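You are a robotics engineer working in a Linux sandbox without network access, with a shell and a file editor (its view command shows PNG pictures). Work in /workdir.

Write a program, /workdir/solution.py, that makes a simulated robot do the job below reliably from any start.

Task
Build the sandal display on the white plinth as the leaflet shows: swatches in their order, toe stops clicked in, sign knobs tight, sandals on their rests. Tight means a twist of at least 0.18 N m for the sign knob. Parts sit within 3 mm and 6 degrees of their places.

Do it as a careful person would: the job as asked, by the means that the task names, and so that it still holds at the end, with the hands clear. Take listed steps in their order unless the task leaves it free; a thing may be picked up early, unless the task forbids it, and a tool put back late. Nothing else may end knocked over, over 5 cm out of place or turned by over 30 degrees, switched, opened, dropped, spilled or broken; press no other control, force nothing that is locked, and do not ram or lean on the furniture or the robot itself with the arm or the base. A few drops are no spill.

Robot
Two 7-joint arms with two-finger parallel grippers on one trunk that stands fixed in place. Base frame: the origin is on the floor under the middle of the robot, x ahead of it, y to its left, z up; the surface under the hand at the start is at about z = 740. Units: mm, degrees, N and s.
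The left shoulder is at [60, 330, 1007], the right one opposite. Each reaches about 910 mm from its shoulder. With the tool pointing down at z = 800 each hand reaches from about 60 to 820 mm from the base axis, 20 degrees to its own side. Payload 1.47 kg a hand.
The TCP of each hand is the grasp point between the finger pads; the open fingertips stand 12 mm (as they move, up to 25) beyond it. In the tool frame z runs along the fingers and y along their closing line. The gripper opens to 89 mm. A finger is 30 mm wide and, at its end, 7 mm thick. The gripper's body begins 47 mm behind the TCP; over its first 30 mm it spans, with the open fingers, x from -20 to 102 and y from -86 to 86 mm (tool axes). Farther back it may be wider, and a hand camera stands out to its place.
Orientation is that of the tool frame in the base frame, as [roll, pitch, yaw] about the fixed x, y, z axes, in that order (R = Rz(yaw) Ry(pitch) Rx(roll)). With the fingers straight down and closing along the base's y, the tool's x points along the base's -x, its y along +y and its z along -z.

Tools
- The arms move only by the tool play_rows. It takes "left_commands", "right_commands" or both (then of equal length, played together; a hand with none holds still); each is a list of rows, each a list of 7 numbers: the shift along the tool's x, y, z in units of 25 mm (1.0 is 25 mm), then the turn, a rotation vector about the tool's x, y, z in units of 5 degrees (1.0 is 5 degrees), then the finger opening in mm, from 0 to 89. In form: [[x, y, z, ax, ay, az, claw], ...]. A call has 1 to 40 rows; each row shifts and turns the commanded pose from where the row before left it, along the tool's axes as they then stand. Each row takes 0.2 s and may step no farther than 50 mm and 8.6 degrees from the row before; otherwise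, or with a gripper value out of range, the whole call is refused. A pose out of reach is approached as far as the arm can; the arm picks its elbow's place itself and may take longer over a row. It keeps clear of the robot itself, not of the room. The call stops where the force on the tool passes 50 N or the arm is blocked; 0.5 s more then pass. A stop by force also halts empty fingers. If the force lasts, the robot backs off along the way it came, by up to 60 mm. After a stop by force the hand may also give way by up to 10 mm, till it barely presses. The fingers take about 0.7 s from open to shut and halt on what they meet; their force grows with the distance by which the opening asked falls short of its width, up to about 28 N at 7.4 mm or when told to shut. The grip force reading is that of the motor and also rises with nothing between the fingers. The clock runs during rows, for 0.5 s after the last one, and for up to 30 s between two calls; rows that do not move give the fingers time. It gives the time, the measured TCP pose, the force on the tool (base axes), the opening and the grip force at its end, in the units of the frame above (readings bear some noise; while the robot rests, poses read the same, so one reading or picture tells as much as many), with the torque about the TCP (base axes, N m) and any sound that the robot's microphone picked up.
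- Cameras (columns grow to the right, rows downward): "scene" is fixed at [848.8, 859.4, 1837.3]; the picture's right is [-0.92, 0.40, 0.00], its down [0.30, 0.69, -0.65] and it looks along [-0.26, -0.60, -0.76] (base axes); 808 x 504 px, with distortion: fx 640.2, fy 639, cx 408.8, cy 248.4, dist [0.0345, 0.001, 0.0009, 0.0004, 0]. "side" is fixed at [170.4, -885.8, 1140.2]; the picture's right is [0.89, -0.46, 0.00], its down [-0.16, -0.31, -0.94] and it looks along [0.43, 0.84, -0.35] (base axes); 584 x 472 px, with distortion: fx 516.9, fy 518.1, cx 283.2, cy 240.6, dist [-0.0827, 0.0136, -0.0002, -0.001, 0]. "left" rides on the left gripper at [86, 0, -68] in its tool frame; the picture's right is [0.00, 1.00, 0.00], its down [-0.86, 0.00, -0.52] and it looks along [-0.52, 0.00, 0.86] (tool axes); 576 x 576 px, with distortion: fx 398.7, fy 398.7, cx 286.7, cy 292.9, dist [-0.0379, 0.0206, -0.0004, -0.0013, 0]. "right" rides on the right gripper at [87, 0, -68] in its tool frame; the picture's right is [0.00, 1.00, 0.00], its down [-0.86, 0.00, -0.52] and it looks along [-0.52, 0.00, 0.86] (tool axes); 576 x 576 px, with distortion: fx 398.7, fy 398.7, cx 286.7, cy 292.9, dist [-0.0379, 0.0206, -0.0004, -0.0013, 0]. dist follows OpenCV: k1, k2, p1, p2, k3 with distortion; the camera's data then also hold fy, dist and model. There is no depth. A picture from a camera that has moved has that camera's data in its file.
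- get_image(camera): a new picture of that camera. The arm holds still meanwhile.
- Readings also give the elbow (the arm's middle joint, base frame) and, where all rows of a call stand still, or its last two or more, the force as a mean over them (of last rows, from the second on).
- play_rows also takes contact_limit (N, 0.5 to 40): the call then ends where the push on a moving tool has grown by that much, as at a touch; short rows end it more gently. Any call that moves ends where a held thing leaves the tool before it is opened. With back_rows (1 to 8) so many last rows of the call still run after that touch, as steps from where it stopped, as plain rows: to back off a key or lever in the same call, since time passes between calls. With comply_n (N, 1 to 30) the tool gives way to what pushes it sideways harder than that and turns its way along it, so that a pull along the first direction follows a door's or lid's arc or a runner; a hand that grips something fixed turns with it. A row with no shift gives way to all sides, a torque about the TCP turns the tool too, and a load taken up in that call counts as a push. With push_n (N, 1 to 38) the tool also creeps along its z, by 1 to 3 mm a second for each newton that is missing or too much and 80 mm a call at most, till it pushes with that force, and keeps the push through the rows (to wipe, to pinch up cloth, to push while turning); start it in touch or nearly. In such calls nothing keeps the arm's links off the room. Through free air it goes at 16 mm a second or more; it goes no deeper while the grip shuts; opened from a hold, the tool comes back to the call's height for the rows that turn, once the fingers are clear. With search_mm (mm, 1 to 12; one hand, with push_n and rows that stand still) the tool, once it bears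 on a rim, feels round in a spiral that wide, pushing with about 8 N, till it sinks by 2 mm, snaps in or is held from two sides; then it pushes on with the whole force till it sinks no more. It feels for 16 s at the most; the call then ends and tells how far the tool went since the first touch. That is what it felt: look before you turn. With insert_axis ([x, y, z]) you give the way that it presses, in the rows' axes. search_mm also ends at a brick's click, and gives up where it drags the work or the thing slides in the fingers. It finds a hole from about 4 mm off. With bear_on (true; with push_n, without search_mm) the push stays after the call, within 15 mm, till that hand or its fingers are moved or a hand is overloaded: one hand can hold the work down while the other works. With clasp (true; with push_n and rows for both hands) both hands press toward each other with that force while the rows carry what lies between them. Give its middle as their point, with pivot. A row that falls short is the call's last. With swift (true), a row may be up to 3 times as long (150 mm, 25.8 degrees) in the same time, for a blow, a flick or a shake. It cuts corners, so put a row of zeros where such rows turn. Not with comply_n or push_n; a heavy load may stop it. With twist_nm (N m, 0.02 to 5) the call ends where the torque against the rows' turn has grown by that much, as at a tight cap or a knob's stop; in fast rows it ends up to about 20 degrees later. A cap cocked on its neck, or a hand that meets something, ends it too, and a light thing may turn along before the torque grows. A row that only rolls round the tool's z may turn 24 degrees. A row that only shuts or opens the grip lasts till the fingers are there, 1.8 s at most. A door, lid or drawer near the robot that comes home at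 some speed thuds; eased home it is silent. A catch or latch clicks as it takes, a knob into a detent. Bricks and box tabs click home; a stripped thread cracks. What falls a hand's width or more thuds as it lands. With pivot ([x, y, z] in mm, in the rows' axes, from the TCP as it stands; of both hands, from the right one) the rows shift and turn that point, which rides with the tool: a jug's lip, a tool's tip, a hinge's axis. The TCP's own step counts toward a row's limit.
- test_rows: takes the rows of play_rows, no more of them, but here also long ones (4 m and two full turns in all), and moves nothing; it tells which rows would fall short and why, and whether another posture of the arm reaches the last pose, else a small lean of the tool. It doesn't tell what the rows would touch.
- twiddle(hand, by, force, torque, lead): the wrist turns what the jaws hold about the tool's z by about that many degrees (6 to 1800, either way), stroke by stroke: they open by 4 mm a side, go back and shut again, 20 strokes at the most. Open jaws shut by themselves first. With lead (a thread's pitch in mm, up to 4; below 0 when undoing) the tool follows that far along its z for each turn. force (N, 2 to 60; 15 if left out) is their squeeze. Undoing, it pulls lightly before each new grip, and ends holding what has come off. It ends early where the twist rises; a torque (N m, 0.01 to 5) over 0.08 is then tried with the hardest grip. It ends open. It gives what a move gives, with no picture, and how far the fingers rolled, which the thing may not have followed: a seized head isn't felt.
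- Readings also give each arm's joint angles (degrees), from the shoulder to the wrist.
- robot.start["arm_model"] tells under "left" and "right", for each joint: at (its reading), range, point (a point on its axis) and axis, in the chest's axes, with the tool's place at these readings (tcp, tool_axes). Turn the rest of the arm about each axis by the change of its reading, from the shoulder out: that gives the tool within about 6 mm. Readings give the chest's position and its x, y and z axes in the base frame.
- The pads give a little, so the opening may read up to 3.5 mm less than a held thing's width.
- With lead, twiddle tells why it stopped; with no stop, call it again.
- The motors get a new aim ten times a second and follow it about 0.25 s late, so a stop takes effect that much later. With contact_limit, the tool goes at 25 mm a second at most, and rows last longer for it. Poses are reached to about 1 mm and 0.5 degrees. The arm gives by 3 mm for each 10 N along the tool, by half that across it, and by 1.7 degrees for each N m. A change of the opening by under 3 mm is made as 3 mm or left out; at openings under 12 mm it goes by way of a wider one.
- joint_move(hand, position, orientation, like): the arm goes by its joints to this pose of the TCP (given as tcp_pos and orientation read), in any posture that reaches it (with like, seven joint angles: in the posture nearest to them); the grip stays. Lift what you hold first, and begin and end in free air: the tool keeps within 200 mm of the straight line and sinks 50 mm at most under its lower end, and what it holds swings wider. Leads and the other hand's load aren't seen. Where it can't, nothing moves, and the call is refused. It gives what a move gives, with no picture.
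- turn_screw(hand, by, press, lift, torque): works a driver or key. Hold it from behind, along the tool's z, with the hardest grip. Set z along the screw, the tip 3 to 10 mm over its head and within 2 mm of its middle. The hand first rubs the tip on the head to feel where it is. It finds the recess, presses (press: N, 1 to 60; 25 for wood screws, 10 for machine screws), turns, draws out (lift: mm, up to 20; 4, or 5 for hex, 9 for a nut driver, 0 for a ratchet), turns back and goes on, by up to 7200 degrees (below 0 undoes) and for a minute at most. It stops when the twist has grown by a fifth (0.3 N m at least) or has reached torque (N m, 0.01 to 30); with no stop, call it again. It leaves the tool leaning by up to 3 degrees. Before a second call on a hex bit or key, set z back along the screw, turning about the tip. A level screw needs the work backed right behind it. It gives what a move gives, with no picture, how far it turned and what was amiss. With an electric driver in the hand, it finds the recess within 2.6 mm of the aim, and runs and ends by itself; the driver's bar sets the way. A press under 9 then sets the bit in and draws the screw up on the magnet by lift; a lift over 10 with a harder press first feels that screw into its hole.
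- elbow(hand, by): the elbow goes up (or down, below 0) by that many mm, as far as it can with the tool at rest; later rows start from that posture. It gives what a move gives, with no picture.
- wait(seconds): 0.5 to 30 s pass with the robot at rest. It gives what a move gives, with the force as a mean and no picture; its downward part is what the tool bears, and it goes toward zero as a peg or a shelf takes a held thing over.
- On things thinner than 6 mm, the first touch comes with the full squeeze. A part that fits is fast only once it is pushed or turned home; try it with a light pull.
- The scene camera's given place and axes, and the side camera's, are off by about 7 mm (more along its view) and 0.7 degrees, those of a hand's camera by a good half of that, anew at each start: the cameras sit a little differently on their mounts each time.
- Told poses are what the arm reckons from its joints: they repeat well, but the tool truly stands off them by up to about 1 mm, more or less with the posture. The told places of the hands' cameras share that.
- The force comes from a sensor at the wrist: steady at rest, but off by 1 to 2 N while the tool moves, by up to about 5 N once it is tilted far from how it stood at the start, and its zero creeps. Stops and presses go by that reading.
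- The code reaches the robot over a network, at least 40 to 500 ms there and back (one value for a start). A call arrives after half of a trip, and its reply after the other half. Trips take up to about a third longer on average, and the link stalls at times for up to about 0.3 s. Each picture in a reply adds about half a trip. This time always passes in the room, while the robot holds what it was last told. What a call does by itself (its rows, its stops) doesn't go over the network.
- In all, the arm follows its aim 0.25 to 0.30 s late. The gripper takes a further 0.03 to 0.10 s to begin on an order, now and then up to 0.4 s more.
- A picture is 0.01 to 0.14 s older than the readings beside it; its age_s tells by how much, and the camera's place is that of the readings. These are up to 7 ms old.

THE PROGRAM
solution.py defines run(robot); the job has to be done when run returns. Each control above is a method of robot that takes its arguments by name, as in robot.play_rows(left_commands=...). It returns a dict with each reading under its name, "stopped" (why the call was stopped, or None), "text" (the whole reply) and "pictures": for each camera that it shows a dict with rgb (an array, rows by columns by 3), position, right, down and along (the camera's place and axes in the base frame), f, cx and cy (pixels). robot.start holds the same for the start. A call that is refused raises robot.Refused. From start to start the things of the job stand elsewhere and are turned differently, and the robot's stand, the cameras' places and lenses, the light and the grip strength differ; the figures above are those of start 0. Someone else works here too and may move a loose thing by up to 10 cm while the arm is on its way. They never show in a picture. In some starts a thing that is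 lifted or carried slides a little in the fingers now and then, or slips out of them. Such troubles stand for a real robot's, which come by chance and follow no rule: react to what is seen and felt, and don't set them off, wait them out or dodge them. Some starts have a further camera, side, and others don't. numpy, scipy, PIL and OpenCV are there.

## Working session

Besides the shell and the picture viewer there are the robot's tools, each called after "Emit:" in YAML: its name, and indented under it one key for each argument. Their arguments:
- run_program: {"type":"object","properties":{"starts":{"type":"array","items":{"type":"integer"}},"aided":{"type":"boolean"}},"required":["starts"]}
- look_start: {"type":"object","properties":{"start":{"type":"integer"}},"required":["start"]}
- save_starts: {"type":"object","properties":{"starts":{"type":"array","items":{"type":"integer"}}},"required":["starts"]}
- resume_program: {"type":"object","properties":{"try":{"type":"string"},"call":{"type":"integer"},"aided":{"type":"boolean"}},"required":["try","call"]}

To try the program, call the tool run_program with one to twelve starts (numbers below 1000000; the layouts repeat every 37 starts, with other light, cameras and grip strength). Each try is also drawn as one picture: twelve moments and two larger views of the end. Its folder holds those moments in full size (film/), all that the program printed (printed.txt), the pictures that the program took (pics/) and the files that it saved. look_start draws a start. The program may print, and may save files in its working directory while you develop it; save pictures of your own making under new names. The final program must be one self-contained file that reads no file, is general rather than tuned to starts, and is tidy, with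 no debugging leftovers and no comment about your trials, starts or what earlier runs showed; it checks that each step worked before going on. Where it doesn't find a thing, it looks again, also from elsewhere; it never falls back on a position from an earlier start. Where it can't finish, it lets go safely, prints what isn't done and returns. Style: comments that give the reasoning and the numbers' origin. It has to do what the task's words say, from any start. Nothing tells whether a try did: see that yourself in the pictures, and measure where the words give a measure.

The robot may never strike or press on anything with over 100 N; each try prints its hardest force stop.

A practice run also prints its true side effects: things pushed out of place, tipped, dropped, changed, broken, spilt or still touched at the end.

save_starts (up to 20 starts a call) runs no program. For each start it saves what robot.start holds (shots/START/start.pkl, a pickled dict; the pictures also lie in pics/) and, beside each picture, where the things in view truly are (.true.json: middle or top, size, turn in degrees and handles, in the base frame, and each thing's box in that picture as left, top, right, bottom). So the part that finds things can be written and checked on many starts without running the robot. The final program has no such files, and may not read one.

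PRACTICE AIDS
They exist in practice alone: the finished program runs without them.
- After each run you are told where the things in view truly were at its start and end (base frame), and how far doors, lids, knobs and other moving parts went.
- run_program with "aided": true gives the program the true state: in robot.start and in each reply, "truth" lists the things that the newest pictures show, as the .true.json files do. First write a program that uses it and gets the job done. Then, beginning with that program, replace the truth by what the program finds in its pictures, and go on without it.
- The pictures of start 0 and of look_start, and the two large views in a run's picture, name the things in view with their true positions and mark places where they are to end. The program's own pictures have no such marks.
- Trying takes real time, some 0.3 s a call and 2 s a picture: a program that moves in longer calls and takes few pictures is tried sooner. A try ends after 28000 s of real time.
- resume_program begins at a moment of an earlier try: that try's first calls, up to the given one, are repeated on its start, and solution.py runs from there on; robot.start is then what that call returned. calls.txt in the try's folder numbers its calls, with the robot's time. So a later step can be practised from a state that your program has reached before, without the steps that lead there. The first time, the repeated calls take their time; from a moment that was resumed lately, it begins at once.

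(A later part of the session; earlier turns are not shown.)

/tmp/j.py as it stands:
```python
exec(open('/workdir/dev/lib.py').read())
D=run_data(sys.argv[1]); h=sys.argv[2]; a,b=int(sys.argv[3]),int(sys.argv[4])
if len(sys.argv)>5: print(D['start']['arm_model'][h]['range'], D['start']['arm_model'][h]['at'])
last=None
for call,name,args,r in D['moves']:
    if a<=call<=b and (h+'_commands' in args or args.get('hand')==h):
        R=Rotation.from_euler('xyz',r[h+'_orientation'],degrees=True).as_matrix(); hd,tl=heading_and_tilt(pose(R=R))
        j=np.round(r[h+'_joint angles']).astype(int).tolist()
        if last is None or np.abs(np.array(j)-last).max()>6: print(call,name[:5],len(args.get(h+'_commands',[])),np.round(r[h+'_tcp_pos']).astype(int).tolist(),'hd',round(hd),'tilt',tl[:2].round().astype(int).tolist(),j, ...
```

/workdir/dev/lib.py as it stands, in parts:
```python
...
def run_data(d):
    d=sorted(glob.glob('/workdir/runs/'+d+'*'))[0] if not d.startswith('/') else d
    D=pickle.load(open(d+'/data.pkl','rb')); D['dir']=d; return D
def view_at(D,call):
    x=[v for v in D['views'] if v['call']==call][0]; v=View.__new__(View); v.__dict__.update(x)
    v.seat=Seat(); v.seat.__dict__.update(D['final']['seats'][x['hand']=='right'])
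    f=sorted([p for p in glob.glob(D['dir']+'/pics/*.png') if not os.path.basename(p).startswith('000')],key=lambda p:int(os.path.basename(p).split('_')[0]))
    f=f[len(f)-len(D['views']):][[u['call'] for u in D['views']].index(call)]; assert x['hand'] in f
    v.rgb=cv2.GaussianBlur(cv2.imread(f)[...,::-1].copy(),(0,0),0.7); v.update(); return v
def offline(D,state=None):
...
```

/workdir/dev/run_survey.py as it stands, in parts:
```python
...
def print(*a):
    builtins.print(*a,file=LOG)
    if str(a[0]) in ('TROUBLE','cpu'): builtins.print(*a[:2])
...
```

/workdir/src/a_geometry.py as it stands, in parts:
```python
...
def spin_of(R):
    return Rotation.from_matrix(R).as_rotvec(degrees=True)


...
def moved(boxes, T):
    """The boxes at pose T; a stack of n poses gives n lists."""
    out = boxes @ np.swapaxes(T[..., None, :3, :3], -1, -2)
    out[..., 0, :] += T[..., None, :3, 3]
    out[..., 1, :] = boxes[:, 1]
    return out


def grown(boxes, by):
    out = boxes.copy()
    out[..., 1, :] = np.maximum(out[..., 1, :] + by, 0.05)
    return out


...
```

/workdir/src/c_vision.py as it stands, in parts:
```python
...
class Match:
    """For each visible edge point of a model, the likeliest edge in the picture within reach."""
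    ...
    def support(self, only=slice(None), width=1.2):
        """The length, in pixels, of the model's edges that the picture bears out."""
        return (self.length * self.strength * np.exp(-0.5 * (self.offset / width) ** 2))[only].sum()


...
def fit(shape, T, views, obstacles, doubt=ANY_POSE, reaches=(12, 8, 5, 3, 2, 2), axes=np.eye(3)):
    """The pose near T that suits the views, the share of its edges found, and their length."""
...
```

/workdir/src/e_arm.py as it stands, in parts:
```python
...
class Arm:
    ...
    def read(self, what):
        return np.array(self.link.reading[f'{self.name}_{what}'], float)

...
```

```bash
cd /workdir && sed -n '/===== 3/,$p' runs/030_start254/log.txt | cut -c1-200 | head -20; echo; sed -n '/===== 2/,$p' runs/030_start235/log.txt | grep -v test_rows | cut -c1-200 | head -70
```

```text
 204  330 ===== 3 swatch 3 of 5
 207  334     test_rows: right : row 3, 4 (row 3: joint 6, 7 at its end (1 is at the shoulder); short by 20.0 mm and 2.0 degrees; another posture of the a
 208  334     test_rows: right : row 4, 5, 6, 7 (row 4: joint 5, 6 at its end (1 is at the shoulder); short by 47.0 mm and 14.0 degrees; another posture o
 209  334     test_rows: right : row 2, 3, 4, 5, 6 (row 2: joint 6, 7 at its end (1 is at the shoulder); short by 30.0 mm and 6.0 degrees; another posture
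 210  334     test_rows: right : row 2, 3, 4, 5 (row 2: joint 5, 6 at its end (1 is at the shoulder); short by 12.0 mm and 2.0 degrees; another posture of
 211  334     test_rows: right : row 6, 7, 8, 9 (row 6: joint 5, 6 at its end (1 is at the shoulder); short by 58.0 mm and 23.0 degrees; another posture o
 212  334     test_rows: right : row 2, 3, 4 (row 2: joint 6, 7 at its end (1 is at the shoulder); short by 31.0 mm and 6.0 degrees; another posture of th
 215  339     > elbow  ['right hand out of reach, approached as far as the arm can: row 1']
 217  339     test_rows: right : row 3, 4, 5 (row 3: the arm is stretched; short by 17.0 mm and 9.0 degrees; another posture of the arm reaches the last p
 218  339     test_rows: right : row 2, 3, 4 (row 2: the arm is stretched; short by 12.0 mm and 10.0 degrees; another posture of the arm reaches the last 
 219  339     test_rows: right : row 4, 5 (row 4: joint 6 at its end (1 is at the shoulder); short by 66.0 mm and 8.0 degrees; another posture of the arm 
 220  339     test_rows: right : row 3, 4, 5, 6, 7 (row 3: the arm is stretched; short by 6.0 mm and 7.0 degrees; another posture of the arm reaches the l
 221  339     test_rows: right : row 3, 4, 5, 6 (row 3: the arm is stretched; short by 6.0 mm and 7.0 degrees; another posture of the arm reaches the last
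 222  339     test_rows: right : row 4, 5, 6, 7, 8, 9, 10 (row 4: joint 7 at its end (1 is at the shoulder); short by 2.0 mm and 9.0 degrees; another post
 223  339     test_rows: right : row 4, 5, 6, 7 (row 4: joint 7 at its end (1 is at the shoulder); short by 11.0 mm and 17.0 degrees; another posture of t
 226  342     test_rows: right : row 3, 4, 5, 6 (row 3: joint 6, 7 at its end (1 is at the shoulder); short by 5.0 mm and 2.0 degrees; another posture of 
 227  342     test_rows: right : row 2, 3, 4 (row 2: joint 5, 6 at its end (1 is at the shoulder); short by 58.0 mm and 17.0 degrees; another posture of t
 228  342     test_rows: right : row 1, 2, 3 (row 1: joint 6 at its end (1 is at the shoulder); short by 93.0 mm and 0.0 degrees; another posture of the a
 229  342     test_rows: right : row 1, 2, 3, 4 (row 1: joint 5, 6 at its end (1 is at the shoulder); short by 14.0 mm and 5.0 degrees; another posture of
 230  342     test_rows: right : row 3, 4, 5 (row 3: joint 6 at its end (1 is at the shoulder); short by 26.0 mm and 11.0 degrees; another posture of the 

 109  182 ===== 2 swatch 2 of 5
 117  194 examine red swatch [('red swatch', 0.6, 91), ('red swatch', 0.56, 90)]
 117  194 doubles [245. 158.]
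 117  194 located red swatch (array([ 224.5, -441.5,  -10.8]), 90.5, -1.6, '{err [-1.2  0.4 -0. ] tilt 90/90 yaw -2/-92}')
 117  194 miss red swatch 602.5 -15.7 90.4 {err [-1.2  0.4 -0. ] tilt 90/90 yaw -2/-92}
 118  194 plan red swatch right 18.6 grip 26 [-18.7   0.    4.7] 102 open 42.0 headings -2 -7 way True
 122  208 confirm red swatch 0.83 254.14 [ 0.7 -0.5 -0.1] [-0.  -0.1 -0. ]
 123  210   forearm right [25, 25, 25, 25, 23, 18, 13, 8, 3, 3]
 127  216 gripped red swatch 25.6 26 {err [-0.5 -0.1 -0.1] tilt 90/90 yaw 179/-92}
 131  221 in hand red swatch  0.48 1.0 0.54 178 [-0.7 -0.4  0.8] 3.8 {err [ 0.3 -1.4  0.2] tilt 90/90 yaw 180/-90} {err [-0.1 -1.  -0.7] tilt 86/90 yaw -0/-90}
 136  227   touch 0.2 of 0.0 [-0.2  0.1  0.2] [-0.6 -0.3  0.7]
 136  227   seated 0.2 [-0.2  0.1  0.2] [-0.6 -0.3  0.7]
 139  230 confirm red swatch 0.85 252.51 [-0.3  1.1  0.1] [ 0.  -0.  -0.3]
 139  230 miss red swatch 226.9 8.9 89.9 {err [-0.4 -0.7 -0.5] tilt 90/90 yaw 47/-90}
 140  230 plan red swatch right 8.1 grip 26 [-19.3   0.   14.5] 90 open 42.0 headings 0 0 way True
 143  241 confirm red swatch 0.86 253.18 [0.1 0.1 0. ] [ 0.  -0.1  0. ]
 145  245 gripped red swatch 25.6 26 {err [-0.3 -0.6 -0.4] tilt 90/90 yaw 14/-90}
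 149  248 in hand red swatch  0.65 -0.2 0.68 180 [ 0.5 -0.7 -0.2] 3.3 {err [-0.1 -1.1 -0.8] tilt 90/90 yaw 180/-90} {err [ 0.4 -0.4 -0.6] tilt 87/90 yaw -0/-90}
 151  252   touch 0.0 of 0.0 [0.4 0.2 0. ] [-0.3 -0.3  0.2]
 151  252   seated 0.0 [0.4 0.2 0. ] [-0.3 -0.3  0.2]
 154  254 confirm red swatch 0.84 253.03 [0.7 1.3 0. ] [ 0.  -0.2 -0.1]
 154  254 miss red swatch 228.6 9.0 89.7 {err [-0.4 -0.3 -0.4] tilt 90/90 yaw 10/-90}
 155  254 plan red swatch right 5.7 grip 26 [-23.8   0.   14.7] 70 open 42.0 headings 8 9 way True
 158  265 confirm red swatch 0.87 251.22 [ 0.2  0.  -0.1] [-0.1 -0.1  0.2]
 160  269 gripped red swatch 25.6 26 {err [-0.2 -0.2 -0.4] tilt 90/90 yaw -6/-90}
 164  272 in hand red swatch  0.5 -0.4 0.57 195 [ 0.4 -0.6 -0.6] -0.1 {err [-0.8 -1.4 -0.6] tilt 90/91 yaw 90/-88} {err [-0.2 -0.8 -0.2] tilt 90/91 yaw 108/-88}
 169  278   touch -0.1 of 0.0 [ 1.  -0.1 -0.1] [-0.6 -0.1  0.4]
 169  278   seated -0.1 [ 1.  -0.1 -0.1] [-0.6 -0.1  0.4]
 172  280 confirm red swatch 0.81 250.97 [0.7 2.3 0.1] [-0.  -0.   0.8]
 172  280 miss red swatch 200.1 9.1 89.9 {err [-0.3 -0.1 -0.2] tilt 90/90 yaw -61/-89}
 176  291 plan red swatch left 23.3 grip 26 [17.9  0.  30.6] 45 open 42.0 headings -191 -93 way True
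 180  300 confirm red swatch 0.82 240.09 [0.3 0.8 0.2] [ 0.  -0.5 -0. ]
 185  307 gripped red swatch 25.9 26 {err [0.  0.7 0.1] tilt 89/90 yaw 179/-89}
 191  316 in hand red swatch  0.53 -1.2 0.73 162 [ 0.9 -0.  -2.7] -1.0 {err [2.1 0.8 1.3] tilt 0/1 yaw -165/-129} {err [-0.3  0.1  2.6] tilt 1/1 yaw -165/-129}
 196  321   touch 2.4 of 0.0 [ 0.7 -0.8  2.4] [-0.5  0.   0.1]
 196  321   seated 2.4 [ 0.7 -0.8  2.4] [-0.5  0.   0.1]
 204  331 examine red swatch [('red swatch', 0.76, 1), ('red swatch', 0.74, 1)]
 204  331 doubles [303. 240.]
 204  331 located red swatch (array([-77.4, -45.8,  14.6]), 1.0, -170.0, '{err [-0.5  0.5  2.3] tilt 1/0 yaw -170/-129}')
 204  331 miss red swatch 191.3 10.6 1.0 {err [-0.5  0.5  2.3] tilt 1/0 yaw -170/-129}
 205  331 plan red swatch left 2.5 grip 26 [ 0.  0. 38.] 0 open 42.0 headings -34 -30 way True
 208  337 confirm red swatch 0.88 238.54 [-0.5 -1.   0.1] [-0.3  0.2 -0.1]
 211  342 gripped red swatch 25.9 26 {err [-1.  -0.4  2.4] tilt 1/0 yaw -35/-129}
 215  346 in hand red swatch  0.38 0.7 0.47 203 [-1.2  0.5  0.7] -2.5 {err [0.9 0.3 2.3] tilt 0/1 yaw -30/-124} {err [-0.3  0.5  1.6] tilt 3/1 yaw -30/-124}
 217  349   touch 7.0 of 8.0 [ 1.1 -0.5  7. ] [ 1.   0.  -0.7]
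 218  350   give 2.6 [ 0.9 -0.8  2.6]
 219  352   seated 2.7 [ 1.  -0.8  2.7] [ 0.7 -0.3  0.3]
 227  360 examine red swatch [('red swatch', 0.81, 2), ('red swatch', 0.5, 9)]
 227  360 doubles [170. 128.]
 227  360 located red swatch (array([ 13.2, 121. ,   7.2]), 1.8, -29.3, '{err [ 0.3 -0.8  3. ] tilt 2/0 yaw -29/-124}')
 227  360 miss red swatch 3.6 3.3 1.9 {err [ 0.3 -0.8  3. ] tilt 2/0 yaw -29/-124}
 228  360 plan red swatch left 2.5 grip 26 [ 0.  0. 38.] 0 open 42.0 headings -30 -30 way True
 231  366 confirm red swatch 0.79 151.51 [ 0.7 -0.1  0. ] [ 0.1 -0.1  0.1]
 233  370 gripped red swatch 25.9 26 {err [ 1.  -0.9  3. ] tilt 2/0 yaw -29/-124}
 237  372 in hand red swatch  0.65 0.9 0.71 214 [-1.   0.7  0.9] -0.9 {err [ 0.5 -0.2  2.5] tilt 0/1 yaw -30/-125} {err [-0.7 -0.3  1.5] tilt 1/1 yaw -30/-125}
 242  379   touch 3.3 of 8.0 [0.8 0.2 3.3] [ 0.3 -0.2  0.7]
 243  380   seated 3.3 [0.8 0.1 3.3] [0.5 0.2 0.9]
 251  389 examine red swatch [('red swatch', 0.81, 2), ('red swatch', 0.59, 4)]
 251  389 doubles [175. 132.]
 251  389 located red swatch (array([ 12.9, 121.6,   7.2]), 3.0, -30.2, '{err [ 0.  -1.1  3. ] tilt 3/0 yaw -30/-125}')
 251  389 miss red swatch 3.4 3.3 3.1 {err [ 0.  -1.1  3. ] tilt 3/0 yaw -30/-125}
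 252  389 plan red swatch left 2.5 grip 26 [ 0.  0. 38.] 0 open 42.0 headings -32 -30 way True
 255  394 confirm red swatch 0.78 153.77 [ 0.2 -0.   0.1] [-0.1 -0.1 -0. ]
 257  398 gripped red swatch 25.6 26 {err [ 0.2 -1.1  3.1] tilt 3/0 yaw -30/-125}
 261  402 in hand red swatch  0.65 1.2 0.76 200 [-0.7  0.5  1.2] -0.4 {err [0.5 0.  3.2] tilt 0/4 yaw -30/-129} {err [-0.4 -0.1  2. ] tilt 1/4 yaw -30/-129}
 263  406   touch 4.0 of 8.0 [ 0.5 -0.2  4. ] [ 0.4 -0.3  0.4]
 264  407   seated 4.0 [ 0.6 -0.1  4. ] [-0.1  0.   0.3]
 273  416 examine red swatch [('red swatch', 0.83, 3), ('red swatch', 0.57, 4)]
 273  416 doubles [175. 140.]
 273  416 located red swatch (array([ 13.3, 122.2,   7.1]), 4.6, 1.5, '{err [ 0.4 -0.6  2.9] tilt 5/0 yaw 1/-130}')
```

```bash
cd /workdir && grep -h " kit " runs/030_*/log.txt runs/027_*/log.txt | cut -c1-200; sed -n '/===== 13/,$p' runs/030_start226/log.txt | grep -v test_rows | cut -c1-220 | head -60
```

```text
  74  120 kit [544.5 -54.3 764.7] -0.0 [765.1, 764.6742857142857] [array([ 1.3,  0.2, -0.2]), array([-1.3, -0.3,  0.2])]
  74  120 kit [444.5  45.3 764.5] 0.02 [764.5, 764.8742857142856] [array([-0.6,  0.6,  0.2]), array([ 0.6, -0.6, -0.2])]
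  72  105 kit [495.2  96.1 764.5] 0.06 [764.4639999999999, 764.8742857142856] [array([0.3, 0.7, 0.2]), array([-0.4, -0.7, -0.2])]
  74  102 kit [494.9  45.4 764.4] -0.05 [764.164, 764.7742857142857] [array([ 0.8, -0.2,  0.3]), array([-0.8,  0.2, -0.3])]
  76  105 kit [593.9  95.3 764.6] -0.08 [764.5, 764.748] [array([0.2, 1.3, 0.1]), array([-0.2, -1.3, -0.1])]
  73  102 kit [ 594.1 -103.9  764.5] -0.0 [764.9639999999999, 764.4742857142857] [array([-0.5,  1.1, -0.2]), array([ 0.5, -1.1,  0.2])]
  72   98 kit [594.9  45.6 764.6] 0.01 [764.8000000000001, 764.7] [array([ 0.9,  0. , -0. ]), array([-0.9, -0. ,  0.1])]
  74  106 kit [594.8 -55.  764.6] -0.07 [764.3480000000001, 765.248] [array([-0.5, -0.5,  0.5]), array([ 0.5,  0.5, -0.4])]
  72  107 kit [595.2 -54.  764.2] 0.02 [764.2, 764.648] [array([1. , 0. , 0.2]), array([-1. , -0. , -0.2])]
  74  109 kit [594.4  -4.1 764.5] 0.02 [764.3000000000001, 764.7807142857143] [array([0. , 1. , 0.2]), array([-0. , -1. , -0.2])]
  72  109 kit [595.3 -54.6 764.5] -0.0 [764.9935714285714, 764.4319999999999] [array([-0.7, -0.3, -0.3]), array([0.7, 0.3, 0.3])]
  74  104 kit [544.3  95.2 764.7] -0.09 [764.8742857142856, 764.9] [array([-0.5,  0.9,  0. ]), array([ 0.5, -0.9, -0. ])]
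  74  107 kit [543.9 -55.1 764.4] -0.1 [764.4, 764.6] [array([-1.2,  0.8,  0.1]), array([ 1.2, -0.8, -0.1])]
  73  123 kit [594.6 -54.3 764.2] 0.02 [763.9678571428572, 764.6678571428572] [array([-0.3, -0.8,  0.4]), array([ 0.3,  0.8, -0.3])]
  75  100 kit [495.4  45.1 764.8] -0.06 [764.764, 765.1742857142857] [array([0.9, 0.5, 0.2]), array([-0.9, -0.5, -0.2])]
  73  106 kit [595.9  45.3 764.9] 0.03 [764.7935714285715, 765.5935714285714] [array([-0.5, -1.1,  0.4]), array([ 0.5,  1.1, -0.4])]
  74  108 kit [ 545.1 -104.7  764.9] -0.0 [764.7742857142857, 765.38] [array([ 0.4, -0.7,  0.3]), array([-0.4,  0.7, -0.3])]
  77  124 kit [595.2 -54.8 764.4] -0.03 [764.68, 764.3678571428571] [array([ 0.5,  1. , -0.2]), array([-0.5, -1. ,  0.2])]
 428  688 ===== 13 right toe stop
 428  688 miss right toe stop 379.6 -77.6 4.6 
 429  688 plan right toe stop left 4.1 grip 12.7 [ 8.7  0.  34.9] 20 open 28.7 headings 81 72 way True
 432  694 confirm right toe stop 0.73 157.83 [-0.3 -1.3  0.2] [ 0.1 -0.   0. ]
 435  700 gripped right toe stop 12.8 12.7 
 439  704 in hand right toe stop SLID 0.44 0.8 0.63 112 [-1.7 -0.   1.5] -6.1  
 439  704 confirm right shoe rest 0.82 852.65 [ 0.2 -0.   0.1] [ 0.6 -0.2  0.2]
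 444  710   toe 0.83 [ 0.1 -0.2 -0.2]
 445  712   touch 0.7 of 4.5 [-0.2 -0.3  0.7] [1.  0.  0.7]
 446  712   toe 0.79 [ 0.2  0.6 -1.5]
 446  712   seated 0.7 [-0.2 -0.3  0.7] [1.  0.  0.7]
 447  713     > play_rows  ['heard: thud']
 448  715     > play_rows  ['heard: thud']
 449  715 confirm right toe stop 0.29 150.59 [-0.8 -0.6  0.1] [-0.  -0.1  0. ]
 455  722 examine right toe stop [('right toe stop', 0.24, 9)]
 458  726 examine right toe stop [('right toe stop', 0.2, 7)]
 468  738 search right toe stop [(0.19, array([-138., -121.,   42.])), (0.18, array([-122.,  -95.,   16.])), (0.16, array([-132.,  113.,   28.]))]
 478  753 search right toe stop [(0.27, array([-126.,  121.,    6.])), (0.2, array([-139., -131.,   22.]))]
 494  775 search right toe stop [(0.2, array([-119.,  133.,   23.]))]
 510  796 search right toe stop [(0.27, array([-133., -121.,   40.])), (0.21, array([-133., -121.,   25.])), (0.21, array([-131., -107.,   43.])), (0.21, array([-116.,  126.,   24.]))]
 529  826 search right toe stop [(0.22, array([-132., -119.,   26.]))]
 545  847 search right toe stop [(0.21, array([-120.,  121.,   17.])), (0.2, array([-129., -117.,   46.]))]
 545  847 TROUBLE the right toe stop was not found
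 554  860 search right toe stop [(0.23, array([-134., -108.,   31.])), (0.18, array([-132., -121.,   44.])), (0.18, array([-132.,  -96.,   41.])), (0.17, array([-125.,  114.,   23.]))]
 563  873 search right toe stop [(0.35, array([-139., -112.,   39.])), (0.29, array([-139., -109.,   24.])), (0.27, array([-131.,  125.,   10.])), (0.24, array([-133., -126.,   39.]))]
 569  885 examine right toe stop [('right toe stop', 0.43, 97)]
 569  885 doubles [-14.  10.]
 569  885 located right toe stop (array([-141.5, -120.2,   38.3]), 77.4, -96.8, '')
 569  885 miss right toe stop 86.2 -51.4 78.7 
 569  885 TROUBLE no grip brings the right toe stop to its place
 575  899 plinth 0.69 [-0.9 -0.9 -0. ] 0.12
 575  899 miss right toe stop 86.2 -51.4 78.7 
 575  899 TROUBLE no grip brings the right toe stop to its place
 575  899 miss right toe stop 86.2 -51.4 78.7 
 575  899 TROUBLE no grip brings the right toe stop to its place
 575  899 Traceback (most recent call last):
  File "solution.py", line 2847, in run
    work()
    ~~~~^^
  File "solution.py", line 2575, in set_stop
    self.bring(part, loose)
    ~~~~~~~~~~^^^^^^^^^^^^^
  File "solution.py", line 2462, in bring
    errand = self.next_errand(part, place, regripped)
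  File "solution.py", line 2265, in next_errand
    raise Trouble(f'no grip brings the {part.name} to its place')
<run_path>.Trouble: no grip brings the right toe stop to its place
```

```bash
cd /workdir && for s in 223 224 245 255 226; do echo "== $s"; grep "=====" runs/030_start$s/log.txt | awk '{printf "%s:%s ", $4, $1-p; p=$1}'; echo; grep "TROUBLE\|SLID\|heard: thud\|plinth " runs/030_start$s/log.txt | grep -v ===== | cut -c1-170; done
```

```text
== 223
0:0 1:81 2:27 3:98 4:26 5:27 6:27 7:28 8:28 9:63 10:19 11:18 12:21 13:57 14:72 15:30 16:205 17:27 18:167 19:152 20:29 
 130  250 TROUBLE the right arm did not get there: stopped in row 8 (right hand): the held thing left the tool; the commanded pose is now the measured one
 353  621 TROUBLE the short post did not come along
 598 1025 plinth 0.72 [ 0.8 -0.4 -0. ] 0.02
 629 1078 plinth 0.64 [ 1.9 -0.1  0. ] 0.12
 643 1103 TROUBLE the right arm did not get there: stopped in row 12 (right hand): the held thing left the tool; the commanded pose is now the measured one
 699 1201 TROUBLE the right sign pole is not where it was
 723 1241 plinth 0.71 [ 0.5  0.1 -0. ] 0.1
 734 1261 in hand right sign pole SLID 0.42 7.2 0.58 704 [-2.4  0.4  7. ] -3.9 {err [-1.2  0.7 -1. ] tilt 70/71 yaw 82/84} {err [-0.6  2.2 -8.2] tilt 74/71 yaw 82/84}
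 747 1270 TROUBLE the right sign pole is not where it was
== 224
0:0 1:80 2:66 3:33 4:23 5:26 6:26 7:30 8:22 9:24 10:20 11:21 12:19 13:57 14:54 15:25 16:35 17:28 18:137 19:97 20:32 
 507  875 plinth 0.79 [ 0.3 -0.2 -0. ] -0.04
 532  915 plinth 0.8 [ 0.4 -0.1 -0. ] -0.04
== 245
0:0 1:80 2:28 3:22 4:83 5:37 6:26 7:30 8:22 9:22 10:23 11:22 12:23 13:55 14:49 15:32 16:45 17:747 18:202 19:245 20:32 
 530  823 plinth 0.7 [-0.6 -0.6 -0. ] -0.2
 561  867 plinth 0.71 [-0.4 -0.2 -0. ] -0.16
 807 1174 TROUBLE the sign does not go into its place
 820 1206 in hand sign SLID 0.49 -6.6 0.81 653 [ 2.3  0.1 -8.2] 9.1 {err [-0.9 -2.5 -8.1] tilt 1/9 yaw -180/-90} {err [-1.2  2.8 -1.5] tilt 9/9 yaw -180/-90}
1300 1750 TROUBLE the sign does not go into its place
1319 1774 plinth 0.71 [-0.7  0.7 -0. ] -0.12
== 255
0:0 1:81 2:33 3:31 4:67 5:27 6:31 7:28 8:23 9:20 10:23 11:21 12:24 13:50 14:71 15:28 16:34 17:29 18:203 19:199 20:29 
 537  839 plinth 0.8 [-0.1 -0.7 -0. ] -0.0
 565  880 plinth 0.79 [ 0.4 -0.2 -0. ] 0.04
 582  906 in hand right sign pole SLID 0.31 3.1 0.67 251 [-3.2  0.9  1.7] 0.9 {err [ 0.2 -0.4 -0.5] tilt 0/1 yaw -0/90} {err [-1.7 -1.3 -3.6] tilt 1/1 yaw -0/90}
== 226
0:0 1:78 2:25 3:28 4:27 5:69 6:24 7:24 8:25 9:21 10:20 11:19 12:17 13:51 
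 439  704 in hand right toe stop SLID 0.44 0.8 0.63 112 [-1.7 -0.   1.5] -6.1  
 447  713     > play_rows  ['heard: thud']
 448  715     > play_rows  ['heard: thud']
 545  847 TROUBLE the right toe stop was not found
 569  885 TROUBLE no grip brings the right toe stop to its place
 575  899 plinth 0.69 [-0.9 -0.9 -0. ] 0.12
 575  899 TROUBLE no grip brings the right toe stop to its place
 575  899 TROUBLE no grip brings the right toe stop to its place
```

```bash
cd /workdir && python /tmp/j.py 030_start235 left 170 240; grep -h -A3 "  toe " runs/030_*/log.txt | grep "toe 0\|touch" | awk '{$1="";$2="";printf "%s |", $0; if (NR%3==0) print ""}' | cut -c1-170; cat > /tmp/k.py <<'E'
exec(open('/workdir/dev/lib.py').read())
for d in sorted(glob.glob('/workdir/runs/030_*')+glob.glob('/workdir/runs/027_*')):
    D=run_data(d); out=[]
    if 'moves' not in D: continue
    for h in ('left','right'):
        c=[call for call,name,args,r in D['moves'] if (h+'_commands' in args) and r[h+'_joint angles'][5]<0]
        J=np.array([r[h+'_joint angles'] for call,name,args,r in D['moves'] if h+'_commands' in args])
        out.append((h,len(c),c[:1]+c[-1:],np.abs(J[:,4]).max().round(),J[:,5].min().round()))
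    print(d[-8:],out)
E
python /tmp/k.py
```

```text
178 play_ 18 [421, 318, 959] hd -80 tilt [-1, 23] [114, 3, -114, 118, 3, 86, -81] [107, 317, 1301]
179 play_ 16 [525, 68, 828] hd -179 tilt [-1, 45] [31, 66, -24, 45, 34, 117, -164] [317, 201, 1085]
181 play_ 9 [493, 68, 796] hd -179 tilt [-1, 45] [37, 58, -25, 65, 33, 106, -169] [291, 182, 1123]
188 play_ 17 [501, 45, 831] hd -165 tilt [12, -43] [113, 46, -70, 137, 3, 7, -110] [17, 104, 1196]
189 elbow 0 [501, 44, 831] hd -165 tilt [12, -44] [78, 20, -38, 130, -72, 27, -56] [120, 202, 1269]
200 play_ 12 [542, 60, 846] hd -152 tilt [-9, 18] [30, 33, -9, 91, 21, 71, -140] [240, 235, 1225]
203 play_ 13 [520, 24, 847] hd -86 tilt [20, 1] [61, 36, -28, 90, 1, 69, -50] [183, 157, 1215]
207 play_ 11 [515, 47, 850] hd -35 tilt [1, 0] [64, 25, -35, 110, 17, 52, -14] [158, 197, 1254]
211 play_ 2 [516, 47, 805] hd -35 tilt [1, -1] [62, 29, -32, 112, 20, 45, -16] [170, 183, 1242]
214 play_ 14 [608, 216, 816] hd -30 tilt [0, 0] [44, 34, -37, 104, 26, 51, -36] [224, 215, 1227]
223 play_ 6 [583, 226, 838] hd -23 tilt [-8, -18] [46, 16, -34, 129, 37, 20, -41] [168, 261, 1276]
226 play_ 13 [608, 191, 839] hd -89 tilt [20, 1] [48, 36, -33, 95, 0, 60, -70] [222, 194, 1216]
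230 play_ 12 [606, 216, 843] hd -29 tilt [-1, -2] [46, 29, -39, 107, 24, 50, -33] [208, 224, 1243]
  toe 0.82 [-0. 0.3 0. ] |  touch 0.0 of 4.5 [ 0.3 -0. 0. ] [ 0.1 0.1 -0.3] |  toe 0.8 [ 0.2 -0.4 -0.5] |
  toe 0.84 [-0.1 0. 0.1] |  touch 0.3 of 4.5 [-0.3 0.1 0.2] [-1.5 0.3 1.3] |  toe 0.82 [ 0.4 -0.3 -2.2] |
  touch 0.2 of 4.5 [ 1.8 -0.4 0.3] [-0.8 0.4 1.7] |  toe 0.8 [ 0.5 -0.6 -2.9] |  touch 0.4 of 4.5 [-0. 1.5 0.4] [-1. 0.4 1.6] |
  toe 0.82 [ 0.5 -0.6 -2.7] |  touch 0.1 of 4.5 [-0.2 1. 0. ] [-1.3 0.3 1.8] |  toe 0.81 [ 0.6 -0.8 -3. ] |
  touch 0.3 of 4.5 [-1.7 -0. 0.1] [-0.4 0.5 0.2] |  toe 0.83 [-0.1 0. 0.1] |  toe 0.73 [-0.1 -0.3 0. ] |
  touch -0.6 of 4.5 [-0.2 0.4 -0.6] [ 0.7 -0.4 0.9] |  toe 0.73 [ 0.4 -0.1 -2.2] |  touch -1.1 of 4.5 [ 0.5 -0. -1.1] [-0.1 -0.4 -0.2] |
  toe 0.77 [ 0. -0.1 -0.4] |  toe 0.92 [-0. -0.4 -0.5] |  touch -0.4 of 4.5 [ 0.3 0.4 -0.3] [-0.9 0.2 -0.3] |
  toe 0.88 [ 0. -0.4 -0.4] |  toe 0.77 [-0. -0.4 -0.3] |  touch -1.0 of 4.5 [ 0.2 -0.4 -0.9] [ 1.8 -0.6 0.6] |
  toe 0.73 [ 0.2 -0.4 -1. ] |  toe 0.83 [ 0.1 -0.2 -0.2] |  touch 0.7 of 4.5 [-0.2 -0.3 0.7] [1. 0. 0.7] |
  toe 0.79 [ 0.2 0.6 -1.5] |  toe 0.8 [-0.2 -0. 0.2] |  touch -0.0 of 4.5 [ 0.1 0.3 -0. ] [ 0.2 -0.3 0. ] |
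  toe 0.79 [-0. 0.1 0. ] |  toe 0.8 [-0.2 0.2 0.5] |  touch -1.0 of 4.5 [-0.4 -0.2 -1.1] [ 0.3 0.3 -0.8] |
  toe 0.83 [-0. -0.1 0. ] |  toe 0.88 [-0. 0.3 -0. ] |  touch -0.7 of 4.5 [-0. -0.2 -0.7] [ 0. 0.3 -0.4] |
  toe 0.83 [ 0. 0.1 -0. ] |  toe 0.88 [ 0.1 -0.2 -0.1] |  touch 0.1 of 4.5 [-0.4 -0.1 0.1] [0.2 0. 0.6] |
  toe 0.89 [-0.1 0.2 0.3] |  toe 0.92 [-0.1 0.1 0.1] |  touch -0.1 of 4.5 [-0.4 0.4 -0.2] [-2.6 -0.1 -0.3] |
  toe 0.86 [ 0.5 0.1 -2.5] |  touch 0.7 of 4.5 [0.6 0.7 0.7] [-1. 0. -0.3] |  toe 0.86 [ 0.5 0. -2.7] |
  touch 0.4 of 4.5 [0.1 1.3 0.4] [-1. 0. -0.1] |  toe 0.83 [ 0.6 0.2 -3.1] |  touch -0.3 of 4.5 [-0.7 0.8 -0.4] [-0.9 -0.1 -1.6] |
  toe 0.86 [ 0. -0.1 -0.1] |
start223 [('left', 2, [696, 698], np.float64(65.0), np.float64(-38.0)), ('right', 1, [1025, 1025], np.float64(85.0), np.float64(-9.0))]
start224 [('left', 1, [633, 633], np.float64(59.0), np.float64(-8.0)), ('right', 2, [230, 231], np.float64(119.0), np.float64(-23.0))]
start226 [('left', 0, [], np.float64(60.0), np.float64(29.0)), ('right', 0, [], np.float64(81.0), np.float64(14.0))]
start229 [('left', 0, [], np.float64(64.0), np.float64(17.0)), ('right', 42, [372, 618], np.float64(176.0), np.float64(-95.0))]
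start235 [('left', 0, [], np.float64(76.0), np.float64(7.0)), ('right', 0, [], np.float64(54.0), np.float64(34.0))]
start245 [('left', 0, [], np.float64(93.0), np.float64(9.0)), ('right', 1, [278, 278], np.float64(89.0), np.float64(-6.0))]
start254 [('left', 0, [], np.float64(76.0), np.float64(9.0)), ('right', 26, [171, 374], np.float64(175.0), np.float64(-94.0))]
start255 [('left', 0, [], np.float64(80.0), np.float64(4.0)), ('right', 0, [], np.float64(96.0), np.float64(8.0))]
start257 [('left', 0, [], np.float64(49.0), np.float64(49.0)), ('right', 0, [], np.float64(48.0), np.float64(32.0))]
```

```bash
cd /workdir && cat dev/shows.py; python dev/shows.py 030_start235 100 275 swatch
```

```text
"shows.py run [from [to [filter]]] -> v/s.png"
import sys,glob,pickle,cv2,numpy as np
d=sorted(glob.glob('/workdir/runs/'+sys.argv[1]+'*')); a=int(sys.argv[2]) if len(sys.argv)>2 else 0; b=int(sys.argv[3]) if len(sys.argv)>3 else 10**9; f=sys.argv[4] if len(sys.argv)>4 else ''
ims=[]
for x in d:
    if '_start' in sys.argv[1] and not x.endswith(sys.argv[1]): continue
    ims+=[cv2.imdecode(np.frombuffer(j,np.uint8),1) for c,n,t,j in pickle.load(open(x+'/data.pkl','rb'))['shows'] if a<=c<=b and all(w in n+' '+t for w in f.split())]
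print(len(ims)); ims=ims[:30]; n=6 if len(ims)>15 else 5 if len(ims)>4 else len(ims)
while len(ims)%n: ims.append(np.zeros_like(ims[0]))
cv2.imwrite('/workdir/v/s.png',np.vstack([np.hstack(ims[i:i+n]) for i in range(0,len(ims),n)]))
29
```

View /workdir/v/s.png

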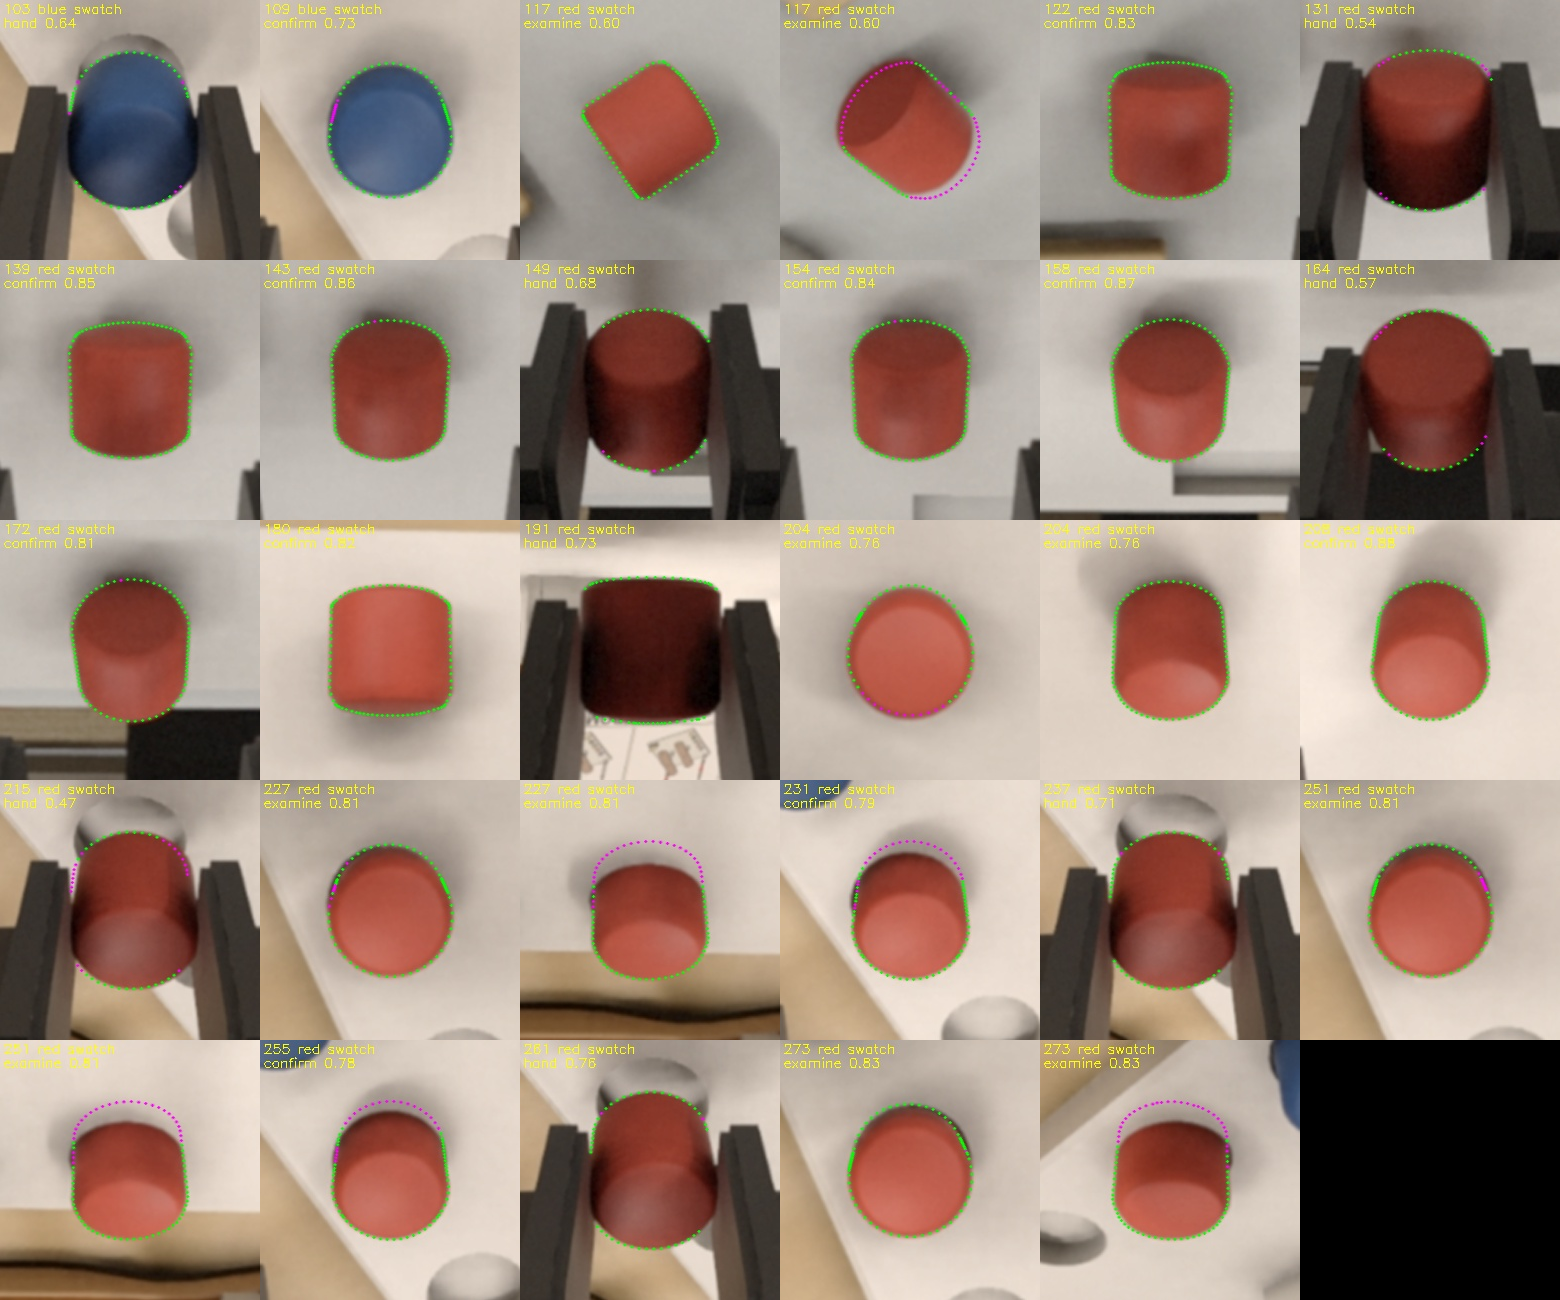

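```bash
cd /workdir && cat > /tmp/c.py <<'E'
exec(open('/workdir/dev/lib.py').read())
for d in sorted(glob.glob('/workdir/runs/030_*')):
    D=run_data(d); b=offline(D,1)
    print(d[-8:],[ (a.seat.mount[:3,3].round(1).tolist(), spin_of(a.seat.mount[:3,:3]).round(2).tolist()) for a in b.arms])
D=run_data('030_start235'); b=offline(D,1)
for x in D['views']:
    if x['call']<76 or x['hand']=='left' and x['call']<300:
        v=view_at(D,x['call']); T,s,l=fit(b.plinth,b.kit,[v],moved(b.fixtures[3:],b.kit),(5,5,5,.05,.05,1),(8,5,3,2,2)); m=Match(b.plinth,b.kit,v,grown(moved(b.fixtures[3:],b.kit),-.8),2)
        print(x['call'],x['hand'],'d',round(np.linalg.norm(v.eye-b.kit[:3,3])),'asis %.2f'%(m.support()/(m.length.sum()+20)),'fit %.2f'%s,round(l),(T-b.kit)[:3,3].round(1),v.focal)
E
python /tmp/c.py
```

```text
start223 [([3.9, 0.8, 0.8], [-0.09, -0.2, -0.26]), ([-3.1, 0.5, -6.3], [-0.04, 0.51, -0.46])]
start224 [([1.9, -1.2, 10.3], [0.14, -0.14, 0.26]), ([5.3, 3.7, -4.3], [-0.36, 0.35, 0.09])]
start226 [([0.3, 2.6, 0.4], [-0.12, 0.15, 0.01]), ([-3.3, -0.9, -1.4], [-0.13, -0.12, -0.28])]
start229 [([0.5, 3.2, 1.7], [0.19, -0.18, -0.14]), ([0.7, -0.7, -3.2], [-0.36, -0.06, 0.14])]
start235 [([-0.2, 1.5, 5.9], [-0.38, -0.22, -0.13]), ([1.5, 0.0, 5.9], [-0.25, 0.19, -0.29])]
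start245 [([-1.6, -0.4, 8.9], [0.05, 0.08, -0.34]), ([1.0, 0.2, 8.6], [-0.33, -0.39, 0.22])]
start254 [([-3.0, 2.8, -0.4], [-0.05, 0.13, -0.06]), ([0.3, -0.5, 2.3], [-0.12, -0.1, 0.3])]
start255 [([-1.5, -0.2, -1.8], [0.12, -0.06, -0.18]), ([6.1, -2.2, -2.6], [0.04, -0.08, -0.27])]
start257 [([0.6, 1.2, -1.3], [-0.17, -0.09, 0.07]), ([0.5, -0.9, 2.8], [-0.1, -0.05, -0.11])]
6 left d 325 asis 0.78 fit 0.82 2066 [ 0.2  0.1 -0.9] [398.7 398.7]
10 left d 325 asis 0.81 fit 0.87 1963 [ 0.1 -0.4  0.1] [398.7 398.7]
13 left d 323 asis 0.70 fit 0.77 2204 [-0.4  0.3 -0.4] [398.7 398.7]
18 left d 325 asis 0.73 fit 0.84 2269 [ 0.6  0.2 -0.4] [398.7 398.7]
22 left d 325 asis 0.72 fit 0.85 2371 [-0.3  0.7 -0.7] [398.7 398.7]
30 left d 609 asis 0.42 fit 0.51 615 [ 0.3 -0.9  0.6] [398.7 398.7]
35 left d 389 asis 0.53 fit 0.59 994 [-0.1  0.2  1. ] [398.7 398.7]
38 left d 381 asis 0.49 fit 0.55 655 [ 1.3 -2.9 -1.3] [398.7 398.7]
41 left d 530 asis 0.53 fit 0.56 601 [-0.9 -0.9 -0.9] [398.7 398.7]
46 right d 326 asis 0.71 fit 0.79 2401 [ 0.2 -0.6 -0.6] [398.7 398.7]
49 right d 325 asis 0.68 fit 0.80 2122 [ 0.2 -0.7 -0.5] [398.7 398.7]
52 right d 323 asis 0.74 fit 0.83 2382 [-0.1 -0.7 -0.6] [398.7 398.7]
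55 right d 324 asis 0.79 fit 0.83 2257 [-0.3 -0.3 -0.5] [398.7 398.7]
58 right d 325 asis 0.60 fit 0.78 2027 [-0.   1.1 -1. ] [398.7 398.7]
66 right d 610 asis 0.25 fit 0.20 311 [-0.5  0.7 -1.2] [398.7 398.7]
70 right d 386 asis 0.61 fit 0.73 557 [0.4 0.6 0.3] [398.7 398.7]
73 right d 373 asis 0.82 fit 0.87 324 [ 1.8  0.5 -2.8] [398.7 398.7]
96 left d 309 asis 0.35 fit 0.46 739 [-0.2  0.8 -0.1] [398.7 398.7]
103 left d 196 asis 0.10 fit 0.60 1104 [ 0.2 -1.3  1. ] [398.7 398.7]
109 left d 208 asis 0.14 fit 0.71 1211 [ 0.4 -1.5  1.7] [398.7 398.7]
180 left d 187 asis 0.25 fit 0.79 1031 [ 1.3 -0.7  0. ] [398.7 398.7]
191 left d 209 asis 0.04 fit 0.21 1092 [-2.4 -0.5  2.2] [398.7 398.7]
201 left d 207 asis 0.19 fit 0.81 1513 [ 1.6 -0.1  1.4] [398.7 398.7]
204 left d 215 asis 0.22 fit 0.67 1611 [ 0.9 -0.3  1.9] [398.7 398.7]
208 left d 177 asis 0.23 fit 0.65 1377 [ 0.4 -0.8  2.2] [398.7 398.7]
215 left d 164 asis 0.31 fit 0.50 1247 [-0.3 -0.7  1.3] [398.7 398.7]
224 left d 200 asis 0.28 fit 0.71 1760 [ 0.1 -1.3  1.3] [398.7 398.7]
227 left d 108 asis 0.24 fit 0.48 1529 [-0.3 -0.3  2.1] [398.7 398.7]
231 left d 186 asis 0.31 fit 0.63 1354 [ 0.6 -1.5  1.5] [398.7 398.7]
237 left d 165 asis 0.21 fit 0.52 1230 [-0.4 -1.1  1.3] [398.7 398.7]
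248 left d 200 asis 0.25 fit 0.71 1737 [-0.1 -1.3  1.2] [398.7 398.7]
251 left d 108 asis 0.29 fit 0.46 1524 [-0.3 -0.5  2.2] [398.7 398.7]
255 left d 187 asis 0.33 fit 0.63 1328 [ 0.1 -1.3  1.6] [398.7 398.7]
261 left d 164 asis 0.31 fit 0.52 1189 [-0.5 -0.7  1.1] [398.7 398.7]
269 left d 200 asis 0.26 fit 0.72 1755 [-0.1 -1.3  1.2] [398.7 398.7]
273 left d 255 asis 0.10 fit 0.53 2027 [ 0.5 -0.9  2.4] [398.7 398.7]
277 left d 232 asis 0.10 fit 0.45 1064 [ 0.  -0.7  4.1] [398.7 398.7]
285 left d 216 asis 0.09 fit 0.39 1204 [ 0.7 -1.6  1.5] [398.7 398.7]
296 left d 214 asis 0.24 fit 0.73 1611 [ 0.5 -1.2  1.3] [398.7 398.7]
299 left d 268 asis 0.10 fit 0.50 2105 [ 1.3 -0.8  2.3] [398.7 398.7]
```

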